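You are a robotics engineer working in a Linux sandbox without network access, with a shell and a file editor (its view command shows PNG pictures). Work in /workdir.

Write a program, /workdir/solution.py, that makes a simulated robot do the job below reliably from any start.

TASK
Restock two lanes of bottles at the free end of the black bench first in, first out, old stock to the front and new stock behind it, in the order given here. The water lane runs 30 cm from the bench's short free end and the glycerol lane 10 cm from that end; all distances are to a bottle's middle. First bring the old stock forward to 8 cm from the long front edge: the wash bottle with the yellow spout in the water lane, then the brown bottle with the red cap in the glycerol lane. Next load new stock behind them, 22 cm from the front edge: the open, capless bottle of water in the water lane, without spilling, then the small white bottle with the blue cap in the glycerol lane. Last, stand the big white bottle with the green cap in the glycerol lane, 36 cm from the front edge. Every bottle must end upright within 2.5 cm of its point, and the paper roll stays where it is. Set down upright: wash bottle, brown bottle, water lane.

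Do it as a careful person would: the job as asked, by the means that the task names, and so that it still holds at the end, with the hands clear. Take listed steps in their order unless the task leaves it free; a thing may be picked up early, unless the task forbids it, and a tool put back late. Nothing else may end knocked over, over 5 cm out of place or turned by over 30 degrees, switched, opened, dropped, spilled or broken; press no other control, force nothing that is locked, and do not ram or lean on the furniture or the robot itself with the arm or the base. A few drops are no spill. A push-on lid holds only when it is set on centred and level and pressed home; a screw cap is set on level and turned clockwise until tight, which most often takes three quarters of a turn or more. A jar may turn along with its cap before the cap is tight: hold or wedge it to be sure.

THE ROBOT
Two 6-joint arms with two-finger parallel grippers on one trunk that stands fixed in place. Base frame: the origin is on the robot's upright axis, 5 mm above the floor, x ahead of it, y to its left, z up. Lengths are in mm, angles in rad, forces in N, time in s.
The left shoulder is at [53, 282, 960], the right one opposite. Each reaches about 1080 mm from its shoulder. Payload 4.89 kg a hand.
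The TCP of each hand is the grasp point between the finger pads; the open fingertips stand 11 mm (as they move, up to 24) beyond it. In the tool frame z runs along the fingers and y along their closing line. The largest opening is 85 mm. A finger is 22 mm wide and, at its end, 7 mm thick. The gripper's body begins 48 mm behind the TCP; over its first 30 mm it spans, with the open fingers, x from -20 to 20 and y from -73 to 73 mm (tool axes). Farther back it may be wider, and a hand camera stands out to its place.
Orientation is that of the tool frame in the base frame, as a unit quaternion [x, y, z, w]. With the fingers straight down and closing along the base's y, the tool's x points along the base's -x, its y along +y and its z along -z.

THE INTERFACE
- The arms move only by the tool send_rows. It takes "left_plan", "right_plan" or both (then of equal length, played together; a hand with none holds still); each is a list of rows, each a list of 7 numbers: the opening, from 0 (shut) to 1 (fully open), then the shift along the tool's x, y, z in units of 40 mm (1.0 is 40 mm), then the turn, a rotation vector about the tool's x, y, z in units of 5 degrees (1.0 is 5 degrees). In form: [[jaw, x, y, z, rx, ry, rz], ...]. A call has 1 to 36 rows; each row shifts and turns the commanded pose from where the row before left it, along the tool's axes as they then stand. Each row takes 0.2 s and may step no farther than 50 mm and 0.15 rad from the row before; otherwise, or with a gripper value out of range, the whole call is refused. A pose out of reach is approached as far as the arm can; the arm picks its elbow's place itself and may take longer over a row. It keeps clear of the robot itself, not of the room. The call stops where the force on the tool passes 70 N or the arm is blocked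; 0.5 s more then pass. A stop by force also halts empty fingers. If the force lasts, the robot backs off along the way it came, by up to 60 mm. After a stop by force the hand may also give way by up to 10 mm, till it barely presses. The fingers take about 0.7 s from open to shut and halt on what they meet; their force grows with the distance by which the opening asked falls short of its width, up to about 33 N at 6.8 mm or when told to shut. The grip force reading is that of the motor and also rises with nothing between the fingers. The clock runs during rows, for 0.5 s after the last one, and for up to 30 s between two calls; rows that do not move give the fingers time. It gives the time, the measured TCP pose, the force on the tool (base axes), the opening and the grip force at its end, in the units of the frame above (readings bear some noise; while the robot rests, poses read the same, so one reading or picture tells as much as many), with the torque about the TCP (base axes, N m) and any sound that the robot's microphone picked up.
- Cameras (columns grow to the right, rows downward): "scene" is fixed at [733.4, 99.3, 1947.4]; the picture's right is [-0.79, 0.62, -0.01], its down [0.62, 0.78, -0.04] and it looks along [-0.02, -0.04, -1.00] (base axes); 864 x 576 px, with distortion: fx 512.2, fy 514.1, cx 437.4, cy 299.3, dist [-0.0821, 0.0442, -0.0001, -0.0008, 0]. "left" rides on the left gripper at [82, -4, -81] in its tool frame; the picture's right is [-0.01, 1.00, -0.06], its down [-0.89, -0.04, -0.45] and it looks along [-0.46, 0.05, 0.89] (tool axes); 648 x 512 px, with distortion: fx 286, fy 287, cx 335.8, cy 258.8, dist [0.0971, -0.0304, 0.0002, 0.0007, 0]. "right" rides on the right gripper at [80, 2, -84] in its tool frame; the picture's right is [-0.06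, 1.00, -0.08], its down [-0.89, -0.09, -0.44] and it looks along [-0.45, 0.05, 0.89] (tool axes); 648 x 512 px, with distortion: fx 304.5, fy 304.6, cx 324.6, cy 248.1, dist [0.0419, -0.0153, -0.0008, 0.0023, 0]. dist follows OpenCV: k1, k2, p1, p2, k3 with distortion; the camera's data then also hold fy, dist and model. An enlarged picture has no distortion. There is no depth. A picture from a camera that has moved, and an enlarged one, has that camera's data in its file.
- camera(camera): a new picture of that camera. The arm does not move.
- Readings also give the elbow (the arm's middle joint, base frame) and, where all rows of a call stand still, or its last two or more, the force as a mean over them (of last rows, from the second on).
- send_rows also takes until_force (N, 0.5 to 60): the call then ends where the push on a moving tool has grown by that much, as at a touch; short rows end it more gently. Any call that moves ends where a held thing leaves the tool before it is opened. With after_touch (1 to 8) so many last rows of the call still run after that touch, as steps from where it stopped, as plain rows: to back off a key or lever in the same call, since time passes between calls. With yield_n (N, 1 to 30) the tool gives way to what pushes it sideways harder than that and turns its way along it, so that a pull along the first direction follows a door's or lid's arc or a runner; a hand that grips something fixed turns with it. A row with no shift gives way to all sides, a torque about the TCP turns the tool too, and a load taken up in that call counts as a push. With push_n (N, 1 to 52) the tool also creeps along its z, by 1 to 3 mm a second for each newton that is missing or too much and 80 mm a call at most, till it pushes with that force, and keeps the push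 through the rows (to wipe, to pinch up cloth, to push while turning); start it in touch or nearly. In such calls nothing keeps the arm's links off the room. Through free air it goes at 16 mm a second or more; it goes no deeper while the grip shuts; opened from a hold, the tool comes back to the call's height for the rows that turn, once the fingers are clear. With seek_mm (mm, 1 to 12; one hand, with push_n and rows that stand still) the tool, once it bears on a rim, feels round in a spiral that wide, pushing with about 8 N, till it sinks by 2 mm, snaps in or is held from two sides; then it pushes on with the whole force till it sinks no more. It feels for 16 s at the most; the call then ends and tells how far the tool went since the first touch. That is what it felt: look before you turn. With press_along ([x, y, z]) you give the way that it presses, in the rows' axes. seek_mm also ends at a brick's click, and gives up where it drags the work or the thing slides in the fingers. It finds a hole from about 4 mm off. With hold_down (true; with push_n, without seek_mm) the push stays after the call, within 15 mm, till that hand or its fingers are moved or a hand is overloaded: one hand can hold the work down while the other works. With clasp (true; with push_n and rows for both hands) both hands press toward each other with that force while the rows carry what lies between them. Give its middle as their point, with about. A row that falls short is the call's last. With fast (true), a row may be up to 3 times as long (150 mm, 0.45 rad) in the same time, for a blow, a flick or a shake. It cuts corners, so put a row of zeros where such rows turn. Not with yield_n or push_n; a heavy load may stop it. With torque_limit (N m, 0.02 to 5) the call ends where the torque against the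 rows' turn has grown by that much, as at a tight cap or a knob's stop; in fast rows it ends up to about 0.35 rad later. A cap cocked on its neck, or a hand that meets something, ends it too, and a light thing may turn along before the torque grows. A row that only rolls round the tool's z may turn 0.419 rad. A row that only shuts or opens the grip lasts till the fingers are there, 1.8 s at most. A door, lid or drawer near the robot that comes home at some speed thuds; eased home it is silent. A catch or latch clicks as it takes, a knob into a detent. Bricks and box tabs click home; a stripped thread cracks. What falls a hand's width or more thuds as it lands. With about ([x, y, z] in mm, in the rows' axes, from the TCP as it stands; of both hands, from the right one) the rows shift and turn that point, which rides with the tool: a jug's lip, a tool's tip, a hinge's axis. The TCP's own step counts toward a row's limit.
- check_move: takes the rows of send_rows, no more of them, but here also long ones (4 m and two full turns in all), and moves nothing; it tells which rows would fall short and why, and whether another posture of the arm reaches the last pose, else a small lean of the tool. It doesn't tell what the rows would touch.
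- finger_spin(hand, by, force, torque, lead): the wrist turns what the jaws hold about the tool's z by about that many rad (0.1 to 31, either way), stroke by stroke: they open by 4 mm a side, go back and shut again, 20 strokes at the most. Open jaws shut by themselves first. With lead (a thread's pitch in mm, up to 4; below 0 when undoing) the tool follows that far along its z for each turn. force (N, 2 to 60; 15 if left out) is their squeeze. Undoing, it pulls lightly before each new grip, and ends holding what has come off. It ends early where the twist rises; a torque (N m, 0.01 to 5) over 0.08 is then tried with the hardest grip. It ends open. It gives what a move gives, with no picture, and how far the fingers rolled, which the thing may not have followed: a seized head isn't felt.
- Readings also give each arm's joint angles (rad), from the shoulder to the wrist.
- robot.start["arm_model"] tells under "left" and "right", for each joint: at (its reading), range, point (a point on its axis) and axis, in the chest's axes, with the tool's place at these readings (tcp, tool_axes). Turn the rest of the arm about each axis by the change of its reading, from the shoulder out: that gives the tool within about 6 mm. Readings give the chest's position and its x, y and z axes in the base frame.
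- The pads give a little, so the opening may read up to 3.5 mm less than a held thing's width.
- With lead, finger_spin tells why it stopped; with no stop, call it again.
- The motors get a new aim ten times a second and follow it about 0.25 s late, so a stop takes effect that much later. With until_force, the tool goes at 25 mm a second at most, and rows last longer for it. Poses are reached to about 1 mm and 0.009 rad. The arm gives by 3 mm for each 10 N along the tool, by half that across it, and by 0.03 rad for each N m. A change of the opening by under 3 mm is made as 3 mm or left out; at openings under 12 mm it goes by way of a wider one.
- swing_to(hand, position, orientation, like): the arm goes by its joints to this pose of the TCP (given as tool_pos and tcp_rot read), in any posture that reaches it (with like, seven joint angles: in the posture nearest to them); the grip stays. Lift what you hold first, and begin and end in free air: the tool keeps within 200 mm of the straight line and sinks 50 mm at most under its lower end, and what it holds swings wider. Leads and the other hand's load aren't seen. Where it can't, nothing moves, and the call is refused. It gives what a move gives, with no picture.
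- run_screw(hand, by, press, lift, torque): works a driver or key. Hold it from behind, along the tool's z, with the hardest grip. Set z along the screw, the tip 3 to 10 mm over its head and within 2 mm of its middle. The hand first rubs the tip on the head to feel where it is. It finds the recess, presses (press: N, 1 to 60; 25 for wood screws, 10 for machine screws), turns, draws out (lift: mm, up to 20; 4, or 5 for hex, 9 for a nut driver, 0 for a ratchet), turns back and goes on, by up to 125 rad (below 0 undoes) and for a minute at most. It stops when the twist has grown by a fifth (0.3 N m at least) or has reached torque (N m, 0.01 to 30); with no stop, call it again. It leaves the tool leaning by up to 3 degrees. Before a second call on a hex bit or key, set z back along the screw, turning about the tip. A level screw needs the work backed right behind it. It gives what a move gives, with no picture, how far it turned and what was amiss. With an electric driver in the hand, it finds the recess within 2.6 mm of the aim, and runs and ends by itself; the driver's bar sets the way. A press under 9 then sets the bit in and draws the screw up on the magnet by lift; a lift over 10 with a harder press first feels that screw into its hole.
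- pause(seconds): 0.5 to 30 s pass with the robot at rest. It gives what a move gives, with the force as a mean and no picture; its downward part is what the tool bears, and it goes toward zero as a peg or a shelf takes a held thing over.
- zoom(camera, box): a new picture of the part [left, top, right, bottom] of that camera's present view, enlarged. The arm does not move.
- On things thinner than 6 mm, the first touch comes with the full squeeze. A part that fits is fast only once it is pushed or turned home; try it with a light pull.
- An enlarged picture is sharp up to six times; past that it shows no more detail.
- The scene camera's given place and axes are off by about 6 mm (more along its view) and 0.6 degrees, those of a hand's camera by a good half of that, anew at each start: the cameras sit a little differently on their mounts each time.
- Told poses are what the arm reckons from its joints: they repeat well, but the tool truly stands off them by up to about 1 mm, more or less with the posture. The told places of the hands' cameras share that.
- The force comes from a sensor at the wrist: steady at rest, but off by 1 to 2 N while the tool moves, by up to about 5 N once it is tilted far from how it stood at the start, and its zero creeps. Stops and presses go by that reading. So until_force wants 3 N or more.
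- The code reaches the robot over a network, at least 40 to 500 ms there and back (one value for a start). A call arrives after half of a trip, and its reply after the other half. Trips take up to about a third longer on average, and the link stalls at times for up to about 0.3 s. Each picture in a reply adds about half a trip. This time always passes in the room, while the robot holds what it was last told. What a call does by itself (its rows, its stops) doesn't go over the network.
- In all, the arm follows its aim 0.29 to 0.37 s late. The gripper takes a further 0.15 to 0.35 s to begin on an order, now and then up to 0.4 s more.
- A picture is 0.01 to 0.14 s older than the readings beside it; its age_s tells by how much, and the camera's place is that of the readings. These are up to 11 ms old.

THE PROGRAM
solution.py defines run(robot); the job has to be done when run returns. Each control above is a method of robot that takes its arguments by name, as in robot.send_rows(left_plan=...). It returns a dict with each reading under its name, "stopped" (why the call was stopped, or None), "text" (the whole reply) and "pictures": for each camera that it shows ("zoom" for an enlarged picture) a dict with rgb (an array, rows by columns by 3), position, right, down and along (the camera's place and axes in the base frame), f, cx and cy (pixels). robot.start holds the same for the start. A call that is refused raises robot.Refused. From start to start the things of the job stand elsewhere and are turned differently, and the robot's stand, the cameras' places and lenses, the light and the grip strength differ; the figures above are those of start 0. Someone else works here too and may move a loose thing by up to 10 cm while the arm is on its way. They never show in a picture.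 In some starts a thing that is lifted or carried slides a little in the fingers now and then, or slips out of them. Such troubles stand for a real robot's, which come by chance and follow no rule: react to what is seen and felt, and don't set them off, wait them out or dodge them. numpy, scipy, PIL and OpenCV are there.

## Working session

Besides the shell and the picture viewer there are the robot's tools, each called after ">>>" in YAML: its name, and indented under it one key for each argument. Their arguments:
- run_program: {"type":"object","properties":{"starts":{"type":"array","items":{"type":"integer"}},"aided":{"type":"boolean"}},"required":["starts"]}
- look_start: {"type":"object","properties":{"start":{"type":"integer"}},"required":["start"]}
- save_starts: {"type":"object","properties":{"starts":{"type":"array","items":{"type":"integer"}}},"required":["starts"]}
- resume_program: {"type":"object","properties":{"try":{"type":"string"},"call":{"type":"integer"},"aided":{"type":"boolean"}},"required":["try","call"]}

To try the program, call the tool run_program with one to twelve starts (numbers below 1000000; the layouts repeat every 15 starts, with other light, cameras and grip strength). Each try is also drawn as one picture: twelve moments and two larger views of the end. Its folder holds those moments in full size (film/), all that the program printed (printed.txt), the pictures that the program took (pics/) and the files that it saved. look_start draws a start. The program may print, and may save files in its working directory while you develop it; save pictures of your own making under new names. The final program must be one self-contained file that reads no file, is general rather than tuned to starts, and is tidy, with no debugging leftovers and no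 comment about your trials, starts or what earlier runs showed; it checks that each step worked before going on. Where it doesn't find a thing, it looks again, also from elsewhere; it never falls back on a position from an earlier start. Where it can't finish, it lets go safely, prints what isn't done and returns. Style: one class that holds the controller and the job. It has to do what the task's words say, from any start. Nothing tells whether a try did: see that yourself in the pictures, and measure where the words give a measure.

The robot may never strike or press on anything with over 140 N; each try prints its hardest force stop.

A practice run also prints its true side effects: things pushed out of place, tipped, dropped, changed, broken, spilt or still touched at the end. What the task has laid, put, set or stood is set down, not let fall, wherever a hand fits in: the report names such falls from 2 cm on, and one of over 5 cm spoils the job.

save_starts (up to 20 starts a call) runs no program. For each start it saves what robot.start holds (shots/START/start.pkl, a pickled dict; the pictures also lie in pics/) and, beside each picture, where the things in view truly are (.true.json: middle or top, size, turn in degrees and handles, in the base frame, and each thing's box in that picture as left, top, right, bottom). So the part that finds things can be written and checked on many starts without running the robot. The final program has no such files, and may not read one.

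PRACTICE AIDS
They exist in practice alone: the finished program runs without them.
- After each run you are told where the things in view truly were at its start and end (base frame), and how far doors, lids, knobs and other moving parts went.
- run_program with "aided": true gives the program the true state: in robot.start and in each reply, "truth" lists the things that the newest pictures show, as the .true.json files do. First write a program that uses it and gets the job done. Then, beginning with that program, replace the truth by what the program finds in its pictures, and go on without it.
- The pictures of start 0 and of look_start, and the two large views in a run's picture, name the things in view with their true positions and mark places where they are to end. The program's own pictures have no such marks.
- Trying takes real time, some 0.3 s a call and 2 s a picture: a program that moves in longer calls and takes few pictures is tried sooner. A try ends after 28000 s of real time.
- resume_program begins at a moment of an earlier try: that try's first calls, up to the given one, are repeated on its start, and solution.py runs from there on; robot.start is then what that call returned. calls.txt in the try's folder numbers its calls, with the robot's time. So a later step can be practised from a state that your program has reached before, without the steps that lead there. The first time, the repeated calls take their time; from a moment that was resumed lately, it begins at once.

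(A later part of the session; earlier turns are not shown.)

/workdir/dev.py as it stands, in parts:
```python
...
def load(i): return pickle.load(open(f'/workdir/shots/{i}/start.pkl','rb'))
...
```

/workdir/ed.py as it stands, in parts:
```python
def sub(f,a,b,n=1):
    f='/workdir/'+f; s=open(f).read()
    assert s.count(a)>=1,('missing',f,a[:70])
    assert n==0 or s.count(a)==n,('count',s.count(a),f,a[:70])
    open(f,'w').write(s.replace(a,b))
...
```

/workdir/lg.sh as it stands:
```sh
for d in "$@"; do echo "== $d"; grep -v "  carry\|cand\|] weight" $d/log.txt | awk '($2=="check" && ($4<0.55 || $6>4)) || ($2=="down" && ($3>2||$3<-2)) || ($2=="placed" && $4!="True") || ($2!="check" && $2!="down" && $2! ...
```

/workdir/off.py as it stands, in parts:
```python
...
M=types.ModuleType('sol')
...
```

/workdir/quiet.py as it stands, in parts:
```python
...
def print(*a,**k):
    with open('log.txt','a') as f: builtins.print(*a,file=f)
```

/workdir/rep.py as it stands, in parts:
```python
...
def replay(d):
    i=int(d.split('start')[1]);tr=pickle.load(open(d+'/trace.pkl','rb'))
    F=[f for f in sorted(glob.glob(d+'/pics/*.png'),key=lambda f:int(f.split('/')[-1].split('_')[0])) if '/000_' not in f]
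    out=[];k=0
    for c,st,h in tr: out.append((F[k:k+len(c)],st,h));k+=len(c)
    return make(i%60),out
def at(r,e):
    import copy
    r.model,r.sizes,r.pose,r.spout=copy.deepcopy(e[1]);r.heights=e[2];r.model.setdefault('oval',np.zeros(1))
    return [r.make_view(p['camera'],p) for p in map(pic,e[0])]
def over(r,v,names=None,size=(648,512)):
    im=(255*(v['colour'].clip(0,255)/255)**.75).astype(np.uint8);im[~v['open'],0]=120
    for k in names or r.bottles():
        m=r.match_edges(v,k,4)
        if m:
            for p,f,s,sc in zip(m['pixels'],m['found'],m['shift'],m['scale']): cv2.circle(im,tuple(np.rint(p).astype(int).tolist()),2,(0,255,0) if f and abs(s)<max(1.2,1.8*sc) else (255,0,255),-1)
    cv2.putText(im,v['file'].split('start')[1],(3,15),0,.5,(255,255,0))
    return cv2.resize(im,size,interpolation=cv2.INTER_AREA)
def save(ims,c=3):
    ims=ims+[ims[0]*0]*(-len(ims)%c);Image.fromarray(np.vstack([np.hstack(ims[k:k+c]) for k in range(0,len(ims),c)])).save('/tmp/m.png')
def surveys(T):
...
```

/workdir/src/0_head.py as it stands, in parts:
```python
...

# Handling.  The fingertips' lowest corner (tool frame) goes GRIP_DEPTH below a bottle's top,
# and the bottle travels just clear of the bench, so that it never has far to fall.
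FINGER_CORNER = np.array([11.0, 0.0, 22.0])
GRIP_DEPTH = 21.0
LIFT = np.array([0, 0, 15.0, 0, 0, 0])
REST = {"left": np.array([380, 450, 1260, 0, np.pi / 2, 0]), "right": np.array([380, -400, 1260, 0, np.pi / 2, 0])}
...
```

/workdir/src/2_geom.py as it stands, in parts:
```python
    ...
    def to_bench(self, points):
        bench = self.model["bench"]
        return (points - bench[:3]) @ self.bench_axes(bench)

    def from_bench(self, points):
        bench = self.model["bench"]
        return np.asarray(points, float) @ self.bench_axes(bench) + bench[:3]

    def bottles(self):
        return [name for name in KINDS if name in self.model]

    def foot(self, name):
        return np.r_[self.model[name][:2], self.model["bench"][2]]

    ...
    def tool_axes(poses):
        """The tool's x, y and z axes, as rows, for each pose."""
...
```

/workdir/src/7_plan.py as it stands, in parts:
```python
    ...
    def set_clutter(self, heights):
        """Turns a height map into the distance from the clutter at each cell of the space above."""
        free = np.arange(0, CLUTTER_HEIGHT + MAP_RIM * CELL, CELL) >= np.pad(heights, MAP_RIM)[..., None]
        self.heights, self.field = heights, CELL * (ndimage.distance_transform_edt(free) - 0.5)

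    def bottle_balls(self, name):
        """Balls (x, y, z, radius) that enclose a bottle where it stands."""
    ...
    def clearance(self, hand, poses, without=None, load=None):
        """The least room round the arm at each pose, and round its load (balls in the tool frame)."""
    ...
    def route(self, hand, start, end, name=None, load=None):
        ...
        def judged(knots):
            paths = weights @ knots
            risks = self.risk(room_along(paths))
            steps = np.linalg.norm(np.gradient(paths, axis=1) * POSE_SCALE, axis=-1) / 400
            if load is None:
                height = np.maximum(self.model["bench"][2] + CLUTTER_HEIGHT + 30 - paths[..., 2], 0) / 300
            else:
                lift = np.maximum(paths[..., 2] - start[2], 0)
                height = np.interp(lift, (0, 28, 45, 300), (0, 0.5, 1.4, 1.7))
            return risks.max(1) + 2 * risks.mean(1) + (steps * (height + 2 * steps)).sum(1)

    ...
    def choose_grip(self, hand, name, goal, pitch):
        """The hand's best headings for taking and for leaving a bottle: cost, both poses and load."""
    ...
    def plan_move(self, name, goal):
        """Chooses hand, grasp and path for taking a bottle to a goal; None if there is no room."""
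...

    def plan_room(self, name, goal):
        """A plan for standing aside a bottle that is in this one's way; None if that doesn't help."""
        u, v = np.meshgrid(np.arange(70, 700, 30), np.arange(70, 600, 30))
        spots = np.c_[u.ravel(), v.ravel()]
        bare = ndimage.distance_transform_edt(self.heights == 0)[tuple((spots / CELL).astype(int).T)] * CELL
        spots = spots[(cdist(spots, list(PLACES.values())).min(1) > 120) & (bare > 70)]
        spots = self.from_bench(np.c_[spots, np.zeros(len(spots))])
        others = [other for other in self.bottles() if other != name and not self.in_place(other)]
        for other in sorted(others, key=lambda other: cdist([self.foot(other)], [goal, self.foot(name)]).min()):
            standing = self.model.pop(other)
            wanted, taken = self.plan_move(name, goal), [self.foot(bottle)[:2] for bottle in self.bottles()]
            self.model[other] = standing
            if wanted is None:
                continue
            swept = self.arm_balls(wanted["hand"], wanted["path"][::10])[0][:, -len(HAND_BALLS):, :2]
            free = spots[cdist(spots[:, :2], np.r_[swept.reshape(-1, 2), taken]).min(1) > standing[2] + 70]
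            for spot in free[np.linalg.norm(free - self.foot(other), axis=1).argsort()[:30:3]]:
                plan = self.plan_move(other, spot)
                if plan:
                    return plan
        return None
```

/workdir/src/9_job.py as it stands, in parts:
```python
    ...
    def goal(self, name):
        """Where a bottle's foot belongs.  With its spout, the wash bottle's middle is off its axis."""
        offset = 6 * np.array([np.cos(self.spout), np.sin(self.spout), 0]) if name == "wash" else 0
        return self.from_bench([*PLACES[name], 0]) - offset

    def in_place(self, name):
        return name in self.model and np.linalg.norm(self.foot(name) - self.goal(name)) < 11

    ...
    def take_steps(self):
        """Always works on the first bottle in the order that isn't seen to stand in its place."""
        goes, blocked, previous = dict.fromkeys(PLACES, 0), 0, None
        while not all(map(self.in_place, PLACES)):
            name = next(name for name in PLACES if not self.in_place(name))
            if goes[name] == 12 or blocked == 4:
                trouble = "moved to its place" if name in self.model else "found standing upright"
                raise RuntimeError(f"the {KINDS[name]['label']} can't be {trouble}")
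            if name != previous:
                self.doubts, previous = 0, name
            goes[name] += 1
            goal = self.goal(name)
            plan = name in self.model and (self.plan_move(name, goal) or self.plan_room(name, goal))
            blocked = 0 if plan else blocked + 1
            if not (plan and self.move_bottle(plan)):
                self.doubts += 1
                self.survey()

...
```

>>> run_program:
  starts: [303,309,308,324,318,301,304,305]

```text
start 303: the program ran to its end; ended at 581 s after 335 calls; force stops 0; side effects: none; picture: runs/019_start303/film.png
truly, at the start (base frame, mm): wash bottle middle [989.0, -7.0, 984.0], turned -151.0 degrees; wash worktop top [1105.0, 151.0, 875.0], turned -136.0 degrees; glycerol bottle middle [713.0, -344.0, 970.0], turned 175.0 degrees; water bottle middle [856.0, 34.0, 965.0], turned 17.0 degrees; glycerol bottle middle [792.0, -218.0, 950.0], turned 141.0 degrees; glycerol bottle middle [918.0, -150.0, 995.0], turned -17.0 degrees; specimen jar middle [779.0, 196.0, 942.0], turned -46.0 degrees
truly, at the end (base frame, mm): wash bottle middle [622.0, 59.0, 984.0], turned -143.0 degrees; wash worktop top [1105.0, 151.0, 875.0], turned -136.0 degrees; glycerol bottle middle [469.0, -85.0, 970.0], turned 174.0 degrees; water bottle middle [712.0, -48.0, 965.0], turned 17.0 degrees; glycerol bottle middle [566.0, -188.0, 950.0], turned 151.0 degrees; glycerol bottle middle [662.0, -288.0, 995.0], turned -18.0 degrees
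All five bottles stand in their places.
goals [615  53] [470 -86] [712 -49] [ 567 -187] [ 664 -288] 331 MB surveys 1 grips 6

start 309: the program ran to its end; ended at 504 s after 319 calls; force stops 0; side effects: none; picture: runs/019_start309/film.png
truly, at the start (base frame, mm): wash bottle middle [1049.0, -33.0, 987.0], turned -124.0 degrees; wash worktop top [1086.0, 209.0, 881.0], turned -132.0 degrees; glycerol bottle middle [814.0, -448.0, 976.0], turned -118.0 degrees; water bottle middle [815.0, 65.0, 971.0], turned -69.0 degrees; glycerol bottle middle [854.0, -290.0, 956.0], turned 65.0 degrees; glycerol bottle middle [991.0, -203.0, 1001.0], turned 143.0 degrees
truly, at the end (base frame, mm): wash bottle middle [605.0, 80.0, 987.0], turned -118.0 degrees; wash worktop top [1086.0, 209.0, 881.0], turned -132.0 degrees; glycerol bottle middle [467.0, -77.0, 976.0], turned -79.0 degrees; water bottle middle [708.0, -19.0, 971.0], turned -71.0 degrees; glycerol bottle middle [575.0, -170.0, 956.0], turned 89.0 degrees; glycerol bottle middle [677.0, -263.0, 1001.0], turned 144.0 degrees
All five bottles stand in their places.
goals [604  73] [470 -76] [708 -20] [ 575 -169] [ 679 -263] 325 MB surveys 1 grips 5

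start 308: the program ran to its end; ended at 479 s after 300 calls; force stops 0; side effects: none; picture: runs/019_start308/film.png
truly, at the start (base frame, mm): wash bottle middle [820.0, 231.0, 990.0], turned -142.0 degrees; glycerol bottle middle [668.0, -216.0, 981.0], turned 16.0 degrees; water bottle middle [707.0, 257.0, 976.0], turned -48.0 degrees; glycerol bottle middle [738.0, -37.0, 961.0], turned -82.0 degrees; glycerol bottle middle [841.0, 65.0, 1006.0], turned 155.0 degrees
truly, at the end (base frame, mm): wash bottle middle [571.0, 138.0, 990.0], turned -165.0 degrees; glycerol bottle middle [439.0, -19.0, 981.0], turned 13.0 degrees; water bottle middle [675.0, 53.0, 976.0], turned -44.0 degrees; glycerol bottle middle [552.0, -105.0, 961.0], turned -72.0 degrees; glycerol bottle middle [660.0, -193.0, 1006.0], turned 147.0 degrees
All five bottles stand in their places.
goals [564 138] [441 -19] [675  52] [ 551 -106] [ 661 -192] 341 MB surveys 1 grips 5

start 324: the program ran to its end; ended at 540 s after 315 calls; force stops 0; side effects: none; picture: runs/019_start324/film.png
truly, at the start (base frame, mm): wash bottle middle [1049.0, -33.0, 987.0], turned -124.0 degrees; wash worktop top [1086.0, 209.0, 881.0], turned -132.0 degrees; glycerol bottle middle [814.0, -449.0, 976.0], turned -118.0 degrees; water bottle middle [815.0, 65.0, 971.0], turned -69.0 degrees; glycerol bottle middle [854.0, -290.0, 956.0], turned 65.0 degrees; glycerol bottle middle [991.0, -203.0, 1001.0], turned 143.0 degrees
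truly, at the end (base frame, mm): wash bottle middle [608.0, 80.0, 987.0], turned -119.0 degrees; wash worktop top [1086.0, 209.0, 881.0], turned -132.0 degrees; glycerol bottle middle [467.0, -77.0, 976.0], turned -79.0 degrees; water bottle middle [706.0, -22.0, 971.0], turned -70.0 degrees; glycerol bottle middle [573.0, -172.0, 956.0], turned 89.0 degrees; glycerol bottle middle [677.0, -264.0, 1001.0], turned 144.0 degrees
All five bottles stand in their places.
goals [602  72] [468 -77] [706 -21] [ 573 -170] [ 677 -263] 324 MB surveys 1 grips 5

start 318: the program ran to its end; ended at 1017 s after 502 calls; force stops 0; side effects: none; picture: runs/019_start318/film.png
truly, at the start (base frame, mm): wash bottle middle [989.0, -7.0, 984.0], turned -151.0 degrees; wash worktop top [1105.0, 151.0, 875.0], turned -136.0 degrees; glycerol bottle middle [713.0, -344.0, 970.0], turned 175.0 degrees; water bottle middle [856.0, 34.0, 965.0], turned 17.0 degrees; glycerol bottle middle [792.0, -218.0, 950.0], turned 141.0 degrees; glycerol bottle middle [918.0, -150.0, 995.0], turned -17.0 degrees
truly, at the end (base frame, mm): wash bottle middle [620.0, 60.0, 984.0], turned -132.0 degrees; wash worktop top [1105.0, 151.0, 875.0], turned -136.0 degrees; glycerol bottle middle [472.0, -88.0, 970.0], turned 174.0 degrees; water bottle middle [710.0, -49.0, 965.0], turned 6.0 degrees; glycerol bottle middle [566.0, -188.0, 950.0], turned 156.0 degrees; glycerol bottle middle [662.0, -287.0, 995.0], turned -18.0 degrees
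All five bottles stand in their places.
goals [613  52] [468 -86] [710 -49] [ 565 -187] [ 662 -288] 341 MB surveys 2 grips 10

start 301: the program ran to its end; ended at 559 s after 337 calls; force stops 0; side effects: none; picture: runs/019_start301/film.png
truly, at the start (base frame, mm): wash bottle middle [805.0, -637.0, 984.0], turned 163.0 degrees; wash worktop top [1010.0, -574.0, 886.0], turned -176.0 degrees; glycerol bottle middle [370.0, -778.0, 981.0], turned -43.0 degrees; water bottle middle [735.0, -490.0, 976.0], turned -159.0 degrees; glycerol bottle middle [508.0, -730.0, 961.0], turned -152.0 degrees; glycerol bottle middle [719.0, -762.0, 1006.0], turned -6.0 degrees
truly, at the end (base frame, mm): wash bottle middle [578.0, -331.0, 984.0], turned -176.0 degrees; wash worktop top [1010.0, -574.0, 886.0], turned -176.0 degrees; glycerol bottle middle [368.0, -347.0, 981.0], turned -21.0 degrees; water bottle middle [578.0, -475.0, 976.0], turned -159.0 degrees; glycerol bottle middle [380.0, -488.0, 961.0], turned -157.0 degrees; glycerol bottle middle [388.0, -626.0, 1006.0], turned 17.0 degrees
All five bottles stand in their places.
goals [ 570 -335] [ 370 -348] [ 579 -475] [ 380 -488] [ 389 -628] 341 MB surveys 1 grips 6

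start 304: the program ran to its end; ended at 468 s after 304 calls; force stops 0; side effects: none; picture: runs/019_start304/film.png
truly, at the start (base frame, mm): wash bottle middle [971.0, -83.0, 992.0], turned -134.0 degrees; wash worktop top [1088.0, 120.0, 888.0], turned -137.0 degrees; glycerol bottle middle [698.0, -469.0, 983.0], turned 143.0 degrees; water bottle middle [804.0, -24.0, 978.0], turned 60.0 degrees; glycerol bottle middle [787.0, -308.0, 963.0], turned 99.0 degrees; glycerol bottle middle [937.0, -232.0, 1008.0], turned -45.0 degrees
truly, at the end (base frame, mm): wash bottle middle [597.0, 40.0, 992.0], turned -114.0 degrees; wash worktop top [1088.0, 120.0, 888.0], turned -137.0 degrees; glycerol bottle middle [446.0, -103.0, 983.0], turned -178.0 degrees; water bottle middle [689.0, -73.0, 978.0], turned 61.0 degrees; glycerol bottle middle [541.0, -209.0, 963.0], turned 114.0 degrees; glycerol bottle middle [637.0, -310.0, 1008.0], turned -46.0 degrees
All five bottles stand in their places.
goals [594  32] [ 447 -103] [689 -72] [ 541 -207] [ 636 -310] 318 MB surveys 1 grips 5

start 305: the program ran to its end; ended at 685 s after 340 calls; force stops 0; side effects: none; picture: runs/019_start305/film.png
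truly, at the start (base frame, mm): wash bottle middle [1027.0, 246.0, 992.0], turned -127.0 degrees; glycerol bottle middle [768.0, -147.0, 978.0], turned -122.0 degrees; water bottle middle [848.0, 281.0, 973.0], turned 149.0 degrees; glycerol bottle middle [850.0, -30.0, 958.0], turned 139.0 degrees; glycerol bottle middle [964.0, 75.0, 1003.0], turned 88.0 degrees
truly, at the end (base frame, mm): wash bottle middle [640.0, 148.0, 992.0], turned -157.0 degrees; glycerol bottle middle [503.0, -3.0, 978.0], turned -123.0 degrees; water bottle middle [739.0, 54.0, 973.0], turned 154.0 degrees; glycerol bottle middle [609.0, -96.0, 958.0], turned 144.0 degrees; glycerol bottle middle [711.0, -187.0, 1003.0], turned 77.0 degrees
All five bottles stand in their places.
goals [633 147] [502  -4] [739  55] [608 -96] [ 714 -188] 331 MB surveys 1 grips 6
```

```bash
cd /workdir && sh lg.sh runs/019_* | grep -v "ABORT\|survey" | sed 's/stopped in row.*by as mu[ch]*//'; grep PLAN runs/019*/log.txt | awk '$NF>12 || $(NF-1)<12 {print $1,$3,$(NF-1),$NF}'; for f in runs/019_*/log.txt; do awk '$2=="weight"{printf "\n w%s:",$3; e=$NF; on=0} $2=="down"{printf " d%s",$3; on=1} on&&$2=="carry"{gsub(/[],]/,"",$6); printf " (%.1f)",-$6-e} $2=="refit"{on=0}' $f | tr '\n' '|'; echo; done
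```

```text
== runs/019_start301
[391] STOP right  [ 4.26 -9.33  1.58 -0.01  0.   -0.02] [-1.7, 0.1, 1.3] 35.8
[394] down 16.2
== runs/019_start303
[502] STOP right  [15.7   8.36 -0.68  0.   -0.    0.01] [0.3, 0.0, -14.5] 35.2
[506] down 3.9
[508] down 3.9
[511] down 4.0
== runs/019_start304
== runs/019_start305
[180] STOP left  [ 5.75  1.59  0.89  0.02 -0.    0.  ] [-1.3, -0.3, 0.5] 39.5
[184] down 15.5
[187] down 15.5
[190] down 15.6
== runs/019_start308
== runs/019_start309
== runs/019_start318
[189] NO LIFT None 42.1 [0.5, -0.3, 2.1] -1.6
[192] down 14.8
[393] STOP left  [ 0.23 -0.22  2.44  0.   -0.    0.  ] [-0.1, -0.7, 1.3] 33.5
[449] STOP left  [ 12.8  -13.26   1.76   0.     0.     0.  ] [-0.8, -0.5, 1.3] 35.5
[518] STOP left  [ 5.21 -5.51  1.76 -0.01 -0.   -0.01] [-0.9, -0.6, 2.2] 35.9
[576] STOP left  [ 3.02 -2.4   0.16  0.01  0.    0.01] [0.6, 0.7, 1.5] 35.9
[580] down 14.4
[647] STOP right  [9.99 6.5  2.71 0.01 0.   0.01] [-1.8, 1.5, 3.6] 48.4
[660] placed water False [313.7 229.8   0. ]
== runs/019_start324
[396]    check big 0.4 0.73 2.1 [19, 0, 34]
[402]    check big 0.4 0.72 2.0 [19, 0, 29]
[407]    check big 0.43 0.69 2.0 [19, 0, 22]
runs/019_start303/log.txt:[119] wash 7 2.0
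runs/019_start309/log.txt:[102] wash 9 65.0
runs/019_start318/log.txt:[131] wash 7 0.0
runs/019_start318/log.txt:[208] wash 5 0.0
runs/019_start324/log.txt:[111] wash 12 163.0
| w6.6: d0.2 (5.7) d0.2 (6.1) d0.2| w13.4: d0.0 (9.8) d0.0 (10.2) d0.1| w6.6: d0.3 (4.3) d0.4 (5.0) d0.3| w8.3: d16.2 (0.5)| w7.3: d0.1 (6.2) d0.1 (6.1) d0.1| w27.8: d0.6 (24.8) d0.5 (24.8) d0.5
| w3.3: d-0.1 (2.5) d-0.1 (2.7) d-0.1| w7.6: d-0.1 (7.0) d-0.1 (7.1) d0.1| w4.8: d0.3 (3.2) d0.2 (2.7) d0.3| w4.5: d0.2 (3.4) d0.2 (3.7) d0.2| w15.8: d3.9 (14.1) d3.9 (13.5) d4.0| w15.7: d0.2 (13.3) d0.2 (13.5) d0.2
| w4.5: d0.2 (3.3) d0.2 (3.2) d0.2| w7.7: d0.4 (6.4) d0.4 (6.7) d0.3| w4.8: d0.6 (3.1) d0.6 (3.1) d0.6| w4.9: d0.4 (3.2) d0.5 (3.3) d0.5| w15.1: d0.6 (14.3) d0.6 (14.5) d0.8
| w4.0: d15.5 (2.7) d15.5 (2.7) d15.6| w4.5: d-0.1 (2.9) d-0.1 (3.0) d-0.1| w10.4: d0.1 (6.1) d0.1 (6.9) d0.0| w5.9: d0.4 (3.2) d0.4 (2.8) d0.4| w5.5: d0.2 (3.6) d0.1 (3.0) d0.2| w18.2: d0.4 (14.0) d0.4 (13.8) d0.4
| w6.1: d-0.1 (5.0) d0.0 (4.7) d0.2| w5.1: d0.2 (3.2) d0.2 (3.2) d0.2| w5.0: d0.2 (3.9) d0.2 (3.7) d0.2| w4.4: d0.2 (3.0) d0.2 (3.0) d0.2| w10.6: d-0.2 (9.3) d-0.2 (9.3) d-0.3
| w5.6: d-0.4 (4.6) d-0.4 (4.5) d-0.4| w7.9: d0.0 (5.4) d-0.1 (5.5) d0.0| w6.3: d0.3 (3.4) d0.3 (3.2) d0.4| w5.6: d-0.6 (3.3) d-0.2 (3.6) d-0.2| w16.7: d0.0 (14.1) d0.0 (13.6) d-0.1
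 d14.8 (-1.5)| w2.2: d-0.2 (-0.1)| w4.8:| w4.9:| w4.8:| w5.1: d14.4 (0.7)| w5.2:| w5.6: d0.0 (2.7) d-0.1 (2.2) d-0.1| w3.5: d0.2 (3.0) d0.2 (3.2) d0.2| w11.8: d-0.1 (10.5) d-0.3 (10.9) d-0.3
| w3.3: d0.0 (0.3)| w7.0: d0.2 (6.1) d0.2 (6.1) d0.2| w5.8: d0.3 (3.7) d0.3 (3.6) d0.3| w4.8: d-0.2 (3.2) d-0.2 (3.2) d-0.2| w20.7: d-0.2 (17.4) d-0.1 (18.1) d-0.2
```

```bash
cd /workdir && grep "check big" runs/019_start324/log.txt | cut -c1-60 | tr '\n' ';'; echo; awk '{t=substr($1,2)+0} t>=645 && t<=665' runs/019_start318/log.txt | cut -c1-150; grep "survey" runs/019_start318/log.txt; cat > t15.py <<'EOF'
from rep import *
import copy
ims=[]
for d in sys.argv[1:]:
    r,T=replay(d);e=T[surveys(T)[0][1]]
    r.model,r.sizes,r.pose,r.spout=copy.deepcopy(e[1]);r.pose=copy.deepcopy(M.REST);r.set_clutter(e[2])
    im=cv2.resize(cv2.applyColorMap((r.heights*255/300).astype(np.uint8),cv2.COLORMAP_TURBO)[...,::-1].copy(),None,fx=4,fy=4,interpolation=0);s=4/7
    px=lambda p:tuple((r.to_bench(np.r_[p[:2],0])[1::-1]*s+2).astype(int).tolist())
    for n in r.bottles(): cv2.circle(im,px(r.model[n]),int(r.model[n][2]*s),(255,255,255),1)
    old=r.route
    def route(hand,a,b,name,load):
        P,c,room=old(hand,a,b,name,load);L=P[:,2]-P[0,2];print('  ',hand,round(a[4],2),'cost',round(c,2),'room',round(room),'lift',round(L.max()))
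        for q,l in zip(P[::3],L[::3]): cv2.circle(im,px(q),1,(255,255,255) if l<35 else (255,0,255),-1)
        return P,c,room
    r.route=route;print(d);p=r.plan_move('wash',r.goal('wash'));print('  ->',round(p['cost'],2),np.ptp(p['path'][:,2]).round())
    ims.append(im[:500])
save(ims,4)
EOF
python3 t15.py runs/019_start324 runs/019_start309 runs/018_start204 runs/014_start84
```

```text
[111]    check big 0.65 0.65 0.4 [19, 0, 11];[237]    check big 0.68 0.67 0.4 [19, 0, 13, 0];[328]    check big 0.74 0.74 0.3 [19, 0, 13, 67];[389]    check big 0.77 0.81 0.8 [19, 0, 12, 53];[396]    check big 0.4 0.73 2.1 [19, 0, 34];[402]    check big 0.4 0.72 2.0 [19, 0, 29];[407]    check big 0.43 0.69 2.0 [19, 0, 22];[461]    check big 0.77 0.78 0.5 [19, 0, 20, 67];[471]    check big 0.85 0.88 1.1 [13, 0, 58];[476]    check big 0.86 0.86 0.2 [13, 0, 57];[481]    check big 0.85 0.85 0.4 [12, 0, 56];[538]    check big 0.94 0.94 0.0 [70, 0, 30, 57];
[647] STOP right stopped in row 10 (right hand): the force on the tool changed by as mu [9.99 6.5  2.71 0.01 0.   0.01] [-1.8, 1.5, 3.6] 48.4
[647] ABORT 48.4 [-1.8, 1.5, 3.6] 1.8
[648]   carry 46.0 [-1.7, 1.8, 5.7] [0.03, 0.29, 0.01] [ 715.4   -44.5  1079.      0.53    1.08    0.01]
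[660] refit water [314. 230.   0.] 0.16 9.4
[660] placed water False [313.7 229.8   0. ]
[131] survey 0.83 wash [516. 378.] 0.93 brown [ 99. 434.] 0.88 small [242. 398.] 0.98 big [381. 437.] 0.98 water [462. 260.] 0.88
[781] survey 0.86 wash [295.  80.] 0.82 brown [100.  83.] 0.83 small [242. 398.] 0.98 big [380. 437.] 0.97 water [314. 185.] 0.87
runs/019_start324
   right 0.61 cost 1.92 room 4 lift 67
   right 0.75 cost 2.11 room 0 lift 72
  -> 2.25 67.0
runs/019_start309
   right 0.61 cost 1.9 room 14 lift 136
   right 0.75 cost 1.94 room -11 lift 42
   right 0.47 cost 1.21 room 3 lift 25
  -> 2.24 136.0
runs/018_start204
   right 0.61 cost 1.77 room 1 lift 54
   right 0.47 cost 1.28 room 4 lift 30
   right 0.75 cost 1.76 room 0 lift 41
   right 0.35 cost 1.23 room 5 lift 33
  -> 1.86 30.0
runs/014_start84
   right 0.61 cost 1.99 room 4 lift 61
   right 0.47 cost 1.42 room 4 lift 32
   right 0.35 cost 1.37 room 4 lift 32
  -> 2.22 32.0
```

View /tmp/m.png

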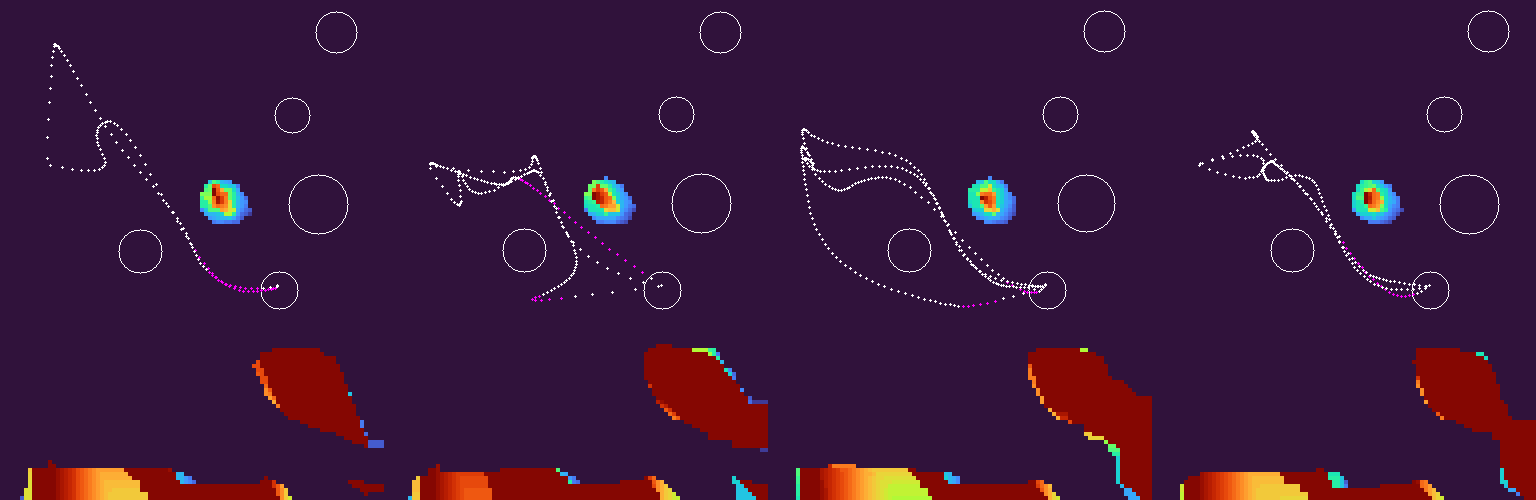

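```bash
cd /workdir && awk '$2+0>636 && $2+0<656' runs/019_start318/calls.txt; awk '{t=substr($1,2)+0} t>=620 && t<=649' runs/019_start318/log.txt | grep -v check | cut -c1-150; cat > t16.py <<'EOF'
from rep import *
r,T=replay('runs/019_start318');a=surveys(T)[1][0]
ims=[]
for e in T[a-3:a]:
    V=at(r,e)
    ims.append(over(r,V[-1] if e is not T[a-1] else V[0],['water'],(520,410)))
save(ims)
EOF
python3 t16.py
```

```text
305 637.8 s send_rows
306 639.2 s pause
307 642.0 s send_rows
308 643.5 s pause
309 646.8 s send_rows
310 648.3 s pause
311 650.6 s send_rows
312 653.8 s send_rows
313 655.2 s pause
314 655.7 s camera
[624]   carry 85.0 [0.5, 1.0, 0.8] [-0.12, 0.1, -0.02] [ 850.6    31.7  1060.      0.52    1.08   -0.  ]
[630]   carry 46.8 [0.5, 0.9, -4.4] [-0.11, 0.11, -0.04] [ 850.6    31.5  1075.2     0.53    1.08    0.01]
[630] weight 5.2 46.8 [0.5, 0.9, -4.4] -0.8
[635]   carry 46.8 [0.8, 1.1, -4.4] [-0.12, 0.12, -0.03] [ 810.1     8.8  1075.9     0.52    1.09    0.  ]
[639]   carry 46.8 [0.9, 0.8, -4.4] [-0.1, 0.14, -0.01] [ 778.3    -9.9  1075.6     0.52    1.08    0.01]
[644]   carry 46.8 [0.9, 0.7, -4.3] [-0.07, 0.17, -0.01] [ 746.8   -27.5  1075.6     0.5     1.08   -0.02]
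[647] STOP right stopped in row 10 (right hand): the force on the tool changed by as mu [9.99 6.5  2.71 0.01 0.   0.01] [-1.8, 1.5, 3.6] 48.4
[647] ABORT 48.4 [-1.8, 1.5, 3.6] 1.8
[648]   carry 46.0 [-1.7, 1.8, 5.7] [0.03, 0.29, 0.01] [ 715.4   -44.5  1079.      0.53    1.08    0.01]
```

View /tmp/m.png

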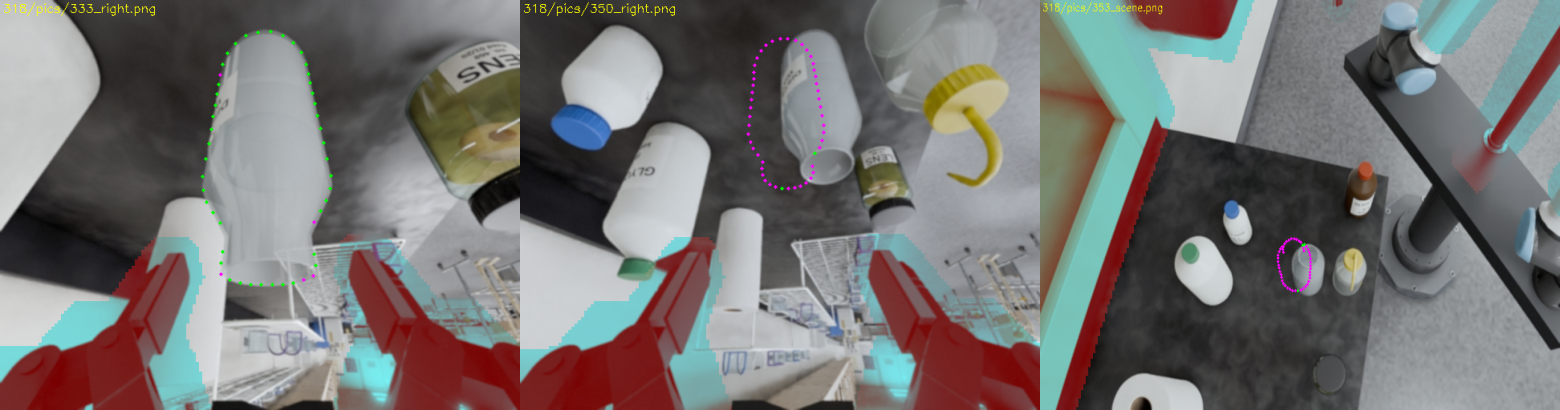

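```bash
cd /workdir && cat > solution.py <<'EOF'
def run(robot):
    def show(t,r): print(t,r['clock'],r['right_finger_gap'],r['right_wrist_force'],r['right_torque'],r['right_tool_pos'],r.get('stopped'))
    show('start',robot.start)
    robot.camera(camera='right')
    show('pause',robot.pause(seconds=0.5))
    for o in (0.62,0.72,0.85,1.0):
        show(o,robot.send_rows(right_plan=[[o,0,0,0,0,0,0]]*2))
    show('up',robot.send_rows(right_plan=[[1,0,0,-0.3,0,0,0]]*2))
EOF
```

```text
(no output)
```

>>> resume_program:
  try: "019_start318"
  call: 310

```text
start 318: the program ran to its end; ended at 662 s after 7 calls; force stops 0; side effects: none; picture: runs/020_start318/film.png
truly, at the start (base frame, mm): wash bottle middle [989.0, -7.0, 984.0], turned -151.0 degrees; wash worktop top [1105.0, 151.0, 875.0], turned -136.0 degrees; glycerol bottle middle [713.0, -344.0, 970.0], turned 175.0 degrees; water bottle middle [856.0, 34.0, 965.0], turned 17.0 degrees; glycerol bottle middle [792.0, -218.0, 950.0], turned 141.0 degrees; glycerol bottle middle [918.0, -150.0, 995.0], turned -17.0 degrees
truly, at the end (base frame, mm): wash bottle middle [620.0, 60.0, 984.0], turned -132.0 degrees; wash worktop top [1105.0, 151.0, 875.0], turned -136.0 degrees; glycerol bottle middle [472.0, -88.0, 970.0], turned 174.0 degrees; water bottle middle [699.0, -20.0, 965.0], turned 15.0 degrees; glycerol bottle middle [792.0, -218.0, 950.0], turned 141.0 degrees; glycerol bottle middle [918.0, -150.0, 995.0], turned -17.0 degrees; specimen jar middle [779.0, 196.0, 942.0], turned -46.0 degrees; kitchen roll middle [1131.0, 42.0, 996.0], turned 143.0 degrees
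start 648.3 46.0 [-1.7, 1.8, 5.7] [0.03, 0.29, 0.01] [715.5, -44.7, 1078.8] None
pause 650.4 46.0 [-1.6, 1.7, 5.7] [0.05, 0.31, 0.02] [715.5, -44.6, 1078.8] None
0.62 653.2 53.0 [0.4, 1.0, -2.0] [-0.17, 0.09, -0.03] [715.3, -44.6, 1078.4] None
0.72 655.1 61.2 [0.8, 0.6, -3.4] [-0.21, 0.08, -0.03] [715.9, -44.4, 1077.9] None
0.85 657.5 72.2 [0.9, 0.5, -3.4] [-0.22, 0.09, -0.01] [715.9, -44.0, 1076.7] None
1.0 660.0 85.0 [1.0, 1.0, 0.7] [-0.13, 0.17, -0.02] [716.0, -43.7, 1076.7] None
up 661.5 85.0 [1.0, 0.9, 0.2] [-0.1, 0.14, -0.02] [707.1, -50.8, 1096.8] None
```

```bash
cd /workdir && d=$(ls -d runs/020*); ls $d/pics; ls runs/019_start318/pics | awk -F_ '$1>=333 && $1<=351' | tr '\n' ' '
```

```text
357_right.json
357_right.png
333_right.json 333_right.png 350_right.json 350_right.png 
```

```bash
cd /workdir && ls runs/020_start318/film | head -20; python3 -c "
from PIL import Image
a=Image.open('runs/020_start318/pics/357_right.png').convert('RGB');print(a.size)
b=a.crop((180,230,480,470)).resize((640,512),Image.LANCZOS)
m=Image.new('RGB',(1288,512));m.paste(a,(0,0));m.paste(b,(648,0));m.save('/tmp/m.png')"
```

```text
00_0s.png
01_27s.png
02_49s.png
03_79s.png
04_105s.png
05_133s.png
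06_194s.png
07_265s.png
08_335s.png
09_444s.png
10_549s.png
11_662s.png
(648, 512)
```

View /tmp/m.png

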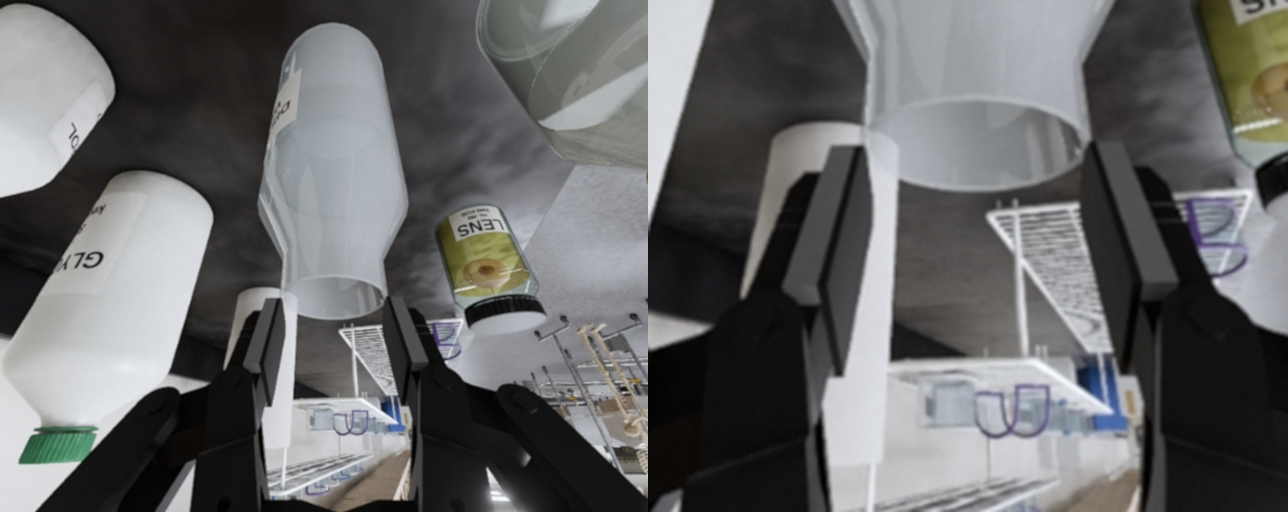

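```bash
cd /workdir && cat > /tmp/e.py <<'EOF'
import sys; sys.path.insert(0,'/workdir')
from ed import *
sub('src/0_head.py','''# Handling.  The fingertips' lowest corner (tool frame) goes GRIP_DEPTH below a bottle's top,
# and the bottle travels just clear of the bench, so that it never has far to fall.
''','''# Handling.  The fingertips' lowest corner (tool frame) goes GRIP_DEPTH below a bottle's top.
# The bottle travels just clear of the bench: if it slides down, it lands while still in the fingers.
''')
sub('src/0_head.py','[0, 0, 15.0, 0, 0, 0]','[0, 0, 10.0, 0, 0, 0]')
sub('src/7_plan.py','(0, 28, 45, 300)','(0, 30, 45, 300)')
sub('src/7_plan.py','''    def plan_room(self, name, goal):
''','''    def plan_stopover(self, name, goal, limit):
        """A plan for a short move toward the front edge, if it and the way on cost less than the limit."""
        standing, best = self.model[name], None
        for step in ((0, -70, 0), (40, -70, 0), (-40, -70, 0), (30, -130, 0), (-30, -130, 0)):
            spot = self.from_bench(self.to_bench(self.foot(name)) + step)
            first = self.plan_move(name, spot)
            if first and first["cost"] < limit:
                self.model[name] = np.r_[spot[:2], standing[2:]]
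                second = self.plan_move(name, goal)
                self.model[name] = standing
                if second and first["cost"] + second["cost"] < limit:
                    best, limit = first, first["cost"] + second["cost"]
        return best

    def plan_room(self, name, goal):
''')
s=open('/workdir/src/7_plan.py').read().rstrip('\n')+'''

    def plan_step(self, name):
        """The next move toward getting a bottle to its place; None if there is no room for any."""
        goal = self.goal(name)
        direct = self.plan_move(name, goal)
        cost = direct["cost"] if direct else np.inf
        return (cost > 1.3 and self.plan_stopover(name, goal, cost)) or direct or self.plan_room(name, goal)

'''
open('/workdir/src/7_plan.py','w').write(s)
sub('src/9_job.py','''            goal = self.goal(name)
            plan = name in self.model and (self.plan_move(name, goal) or self.plan_room(name, goal))
''','''            plan = name in self.model and self.plan_step(name)
''')
EOF
python3 /tmp/e.py; sh build.sh; cat > t14.py <<'EOF'
from rep import *
import copy
for d in sys.argv[1:]:
    r,T=replay(d);e=T[surveys(T)[0][1]];t0=time.time()
    r.model,r.sizes,r.pose,r.spout=copy.deepcopy(e[1]);r.pose=copy.deepcopy(M.REST);r.set_clutter(e[2]);out=[]
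    for k in range(9):
        todo=[n for n in M.PLACES if not r.in_place(n)]
        if not todo: break
        p=r.plan_step(todo[0])
        if not p: out.append(todo[0]+' NONE');break
        name=p['name'];P=p['path'];load=r.bottle_balls(name);load[:,:3]=(load[:,:3]-p['grasp'][:3])@r.tool_axes(p['grasp']).T
        L=P[:,2]-P[0,2];ds=np.linalg.norm(np.gradient(P[:,:3],axis=0),axis=1)
        out.append(f"{name} c{p['cost']:.1f} r{r.clearance(p['hand'],P,name,load).min():.0f} h{L.max():.0f}/{ds[L>6].sum():.0f}")
        r.model[name][:2]=(P[-1,:3]+load[0,:3]@r.tool_axes(P[-1]))[:2]
        if name=='wash': r.spout+=P[-1,3]-P[0,3]
    print(int(d.split('start')[1])%15,*out,round(time.time()-t0),sep=' | ',flush=True)
EOF
python3 t14.py runs/019_start324 runs/019_start309 runs/018_start204 runs/014_start83 runs/019_start303 > /tmp/a.txt & python3 t14.py runs/014_start84 runs/017_start52509 runs/017_start42003 runs/014_start78 runs/017_start73505; wait; cat /tmp/a.txt
```

```text
9 | wash c0.8 r13 h1/0 | wash c0.4 r24 h0/0 | brown c0.2 r41 h0/0 | water c0.0 r58 h0/0 | small c0.1 r43 h0/0 | big c0.1 r45 h0/0 | 54
9 | wash c1.5 r10 h71/243 | wash c0.2 r30 h0/0 | brown c0.2 r42 h0/0 | water c0.0 r57 h0/0 | small c0.1 r43 h0/0 | big c0.1 r46 h0/0 | 67
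3 | wash c1.0 r6 h1/0 | brown c0.1 r56 h0/0 | water c0.0 r58 h0/0 | small c0.0 r44 h0/0 | big c0.0 r51 h0/0 | 20
3 | wash c1.1 r8 h9/112 | brown c0.1 r57 h0/0 | water c0.0 r58 h0/0 | small c0.0 r44 h0/0 | big c0.0 r48 h0/0 | 16
5 | wash c0.6 r8 h0/0 | brown c0.0 r68 h0/0 | water c0.1 r44 h0/0 | small c0.0 r43 h0/0 | big c0.1 r51 h0/0 | 14
9 | wash c1.4 r13 h84/214 | wash c0.3 r23 h0/0 | brown c0.2 r41 h0/0 | water c0.0 r57 h0/0 | small c0.1 r43 h0/0 | big c0.1 r45 h0/0 | 57
9 | wash c1.6 r11 h79/220 | wash c0.2 r30 h0/0 | brown c0.2 r42 h0/0 | water c0.0 r57 h0/0 | small c0.1 r43 h0/0 | big c0.1 r48 h0/0 | 52
9 | wash c1.2 r7 h0/0 | wash c0.4 r18 h1/0 | brown c0.2 r41 h0/0 | water c0.0 r57 h0/0 | small c0.1 r42 h0/0 | big c0.1 r47 h0/0 | 83
8 | wash c0.2 r25 h0/0 | brown c0.0 r107 h0/0 | water c0.2 r28 h28/107 | small c0.1 r33 h0/0 | big c0.1 r32 h0/0 | 7
3 | wash c1.0 r8 h30/170 | brown c0.1 r58 h0/0 | water c0.0 r58 h0/0 | small c0.0 r44 h0/0 | big c0.0 r51 h0/0 | 20
```

```bash
cd /workdir && cat > t17.py <<'EOF'
from rep import *
import copy
for d in sys.argv[1:]:
    r,T=replay(d);e=T[surveys(T)[0][1]];t0=time.time()
    r.model,r.sizes,r.pose,r.spout=copy.deepcopy(e[1]);r.pose=copy.deepcopy(M.REST);r.set_clutter(e[2]);name='wash';goal=r.goal(name);st=r.model[name]
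    print(d)
    for step in ((0,-50),(0,-70),(40,-70),(-40,-70),(60,-50),(80,-80),(30,-130),(80,-130)):
        spot=r.from_bench(r.to_bench(r.foot(name))+[*step,0])
        G=sorted([(round(r.choose_grip(h,name,spot,np.radians(p))[0],2),h[0],p) for h in M.SIDES for p in (20,27,35,43,52)])[:3]
        f=r.plan_move(name,spot);r.model[name]=np.r_[spot[:2],st[2:]];s=r.plan_move(name,goal);r.model[name]=st
        S=lambda p:p and f"{p['hand'][0]}{np.degrees(p['grasp'][4]):.0f} c{p['cost']:.2f} h{np.ptp(p['path'][:,2]):.0f}"
        print('  ',step,*[f"{h}{p}:{c}" for c,h,p in G],'|',S(f),'|',S(s),flush=True)
EOF
python3 t17.py runs/019_start324 runs/019_start309 > /tmp/a.txt & python3 t17.py runs/017_start52509 runs/019_start303; wait; cat /tmp/a.txt
```

```text
runs/017_start52509
   (0, -50) r35:0.55 r43:0.94 r27:1.18 | r35 c1.61 h72 | l35 c0.41 h0
   (0, -70) r35:0.65 r43:1.0 r27:1.3 | r35 c1.95 h77 | l43 c0.43 h0
   (40, -70) r35:0.77 r27:1.04 r20:1.37 | r27 c1.65 h0 | l43 c0.20 h0
   (-40, -70) r43:2.68 r35:4.2 r27:9.0 | None | l52 c1.83 h14
   (60, -50) r27:4.75 r20:9.45 l27:46.31 | None | l35 c0.69 h0
   (80, -80) r20:13.9 r27:20.94 l27:46.17 | None | l43 c0.21 h0
   (30, -130) r35:0.44 r43:0.86 r27:1.08 | r35 c1.57 h72 | l62 c0.20 h0
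   (80, -130) r27:1.39 r35:1.83 r20:1.95 | None | l52 c0.11 h0
runs/019_start303
   (0, -50) r52:0.8 l52:1.0 l43:1.25 | r52 c1.51 h13 | l62 c0.76 h0
   (0, -70) r52:10.26 l43:10.3 r43:10.43 | None | l62 c0.83 h0
   (40, -70) l43:0.43 r52:0.54 l35:0.55 | l43 c0.74 h0 | l62 c0.72 h0
   (-40, -70) r52:74.68 l43:74.72 l35:74.83 | None | None
   (60, -50) l43:0.34 l35:0.5 l52:0.51 | l43 c0.67 h0 | l52 c0.64 h0
   (80, -80) l43:0.28 l35:0.4 l52:0.44 | l43 c0.56 h0 | l62 c0.57 h0
   (30, -130) r52:0.97 l43:1.02 l35:1.14 | l43 c1.90 h0 | l72 c0.79 h0
   (80, -130) l43:0.28 l35:0.39 l52:0.44 | l43 c0.54 h3 | l62 c0.58 h0
runs/019_start324
   (0, -50) r35:0.44 r43:0.8 r27:1.75 | r35 c1.44 h82 | l43 c0.32 h0
   (0, -70) r35:0.48 r43:0.69 r27:1.86 | r35 c1.47 h80 | l43 c0.35 h0
   (40, -70) r35:0.85 r27:1.89 r20:2.94 | r35 c2.12 h71 | l43 c0.24 h0
   (-40, -70) r43:1.4 r35:4.09 r27:7.57 | None | r52 c1.43 h31
   (60, -50) r20:15.46 r27:15.64 l27:29.05 | None | l35 c0.73 h0
   (80, -80) r27:19.41 r20:23.42 l27:28.8 | None | l43 c0.23 h0
   (30, -130) r35:0.44 r43:0.67 r27:1.77 | r35 c1.41 h81 | l62 c0.27 h0
   (80, -130) r35:2.77 r27:3.2 r20:4.16 | None | l52 c0.10 h0
runs/019_start309
   (0, -50) r35:0.46 r43:0.88 r27:1.25 | r35 c0.83 h4 | l43 c0.35 h1
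   (0, -70) r35:0.46 r43:0.73 r27:1.39 | r35 c1.49 h84 | l43 c0.33 h0
   (40, -70) r35:0.87 r27:1.37 r20:4.83 | r35 c2.24 h68 | l43 c0.22 h0
   (-40, -70) r43:1.39 r35:3.14 r27:5.11 | None | l52 c1.00 h2
   (60, -50) r27:12.44 r20:16.44 l27:34.57 | None | l35 c0.68 h0
   (80, -80) r27:21.55 r20:27.01 l27:34.44 | None | l43 c0.22 h0
   (30, -130) r35:0.49 r43:0.7 r27:1.3 | r35 c1.62 h80 | l62 c0.15 h0
   (80, -130) r27:2.27 r35:3.26 r20:7.48 | None | l52 c0.10 h0
```

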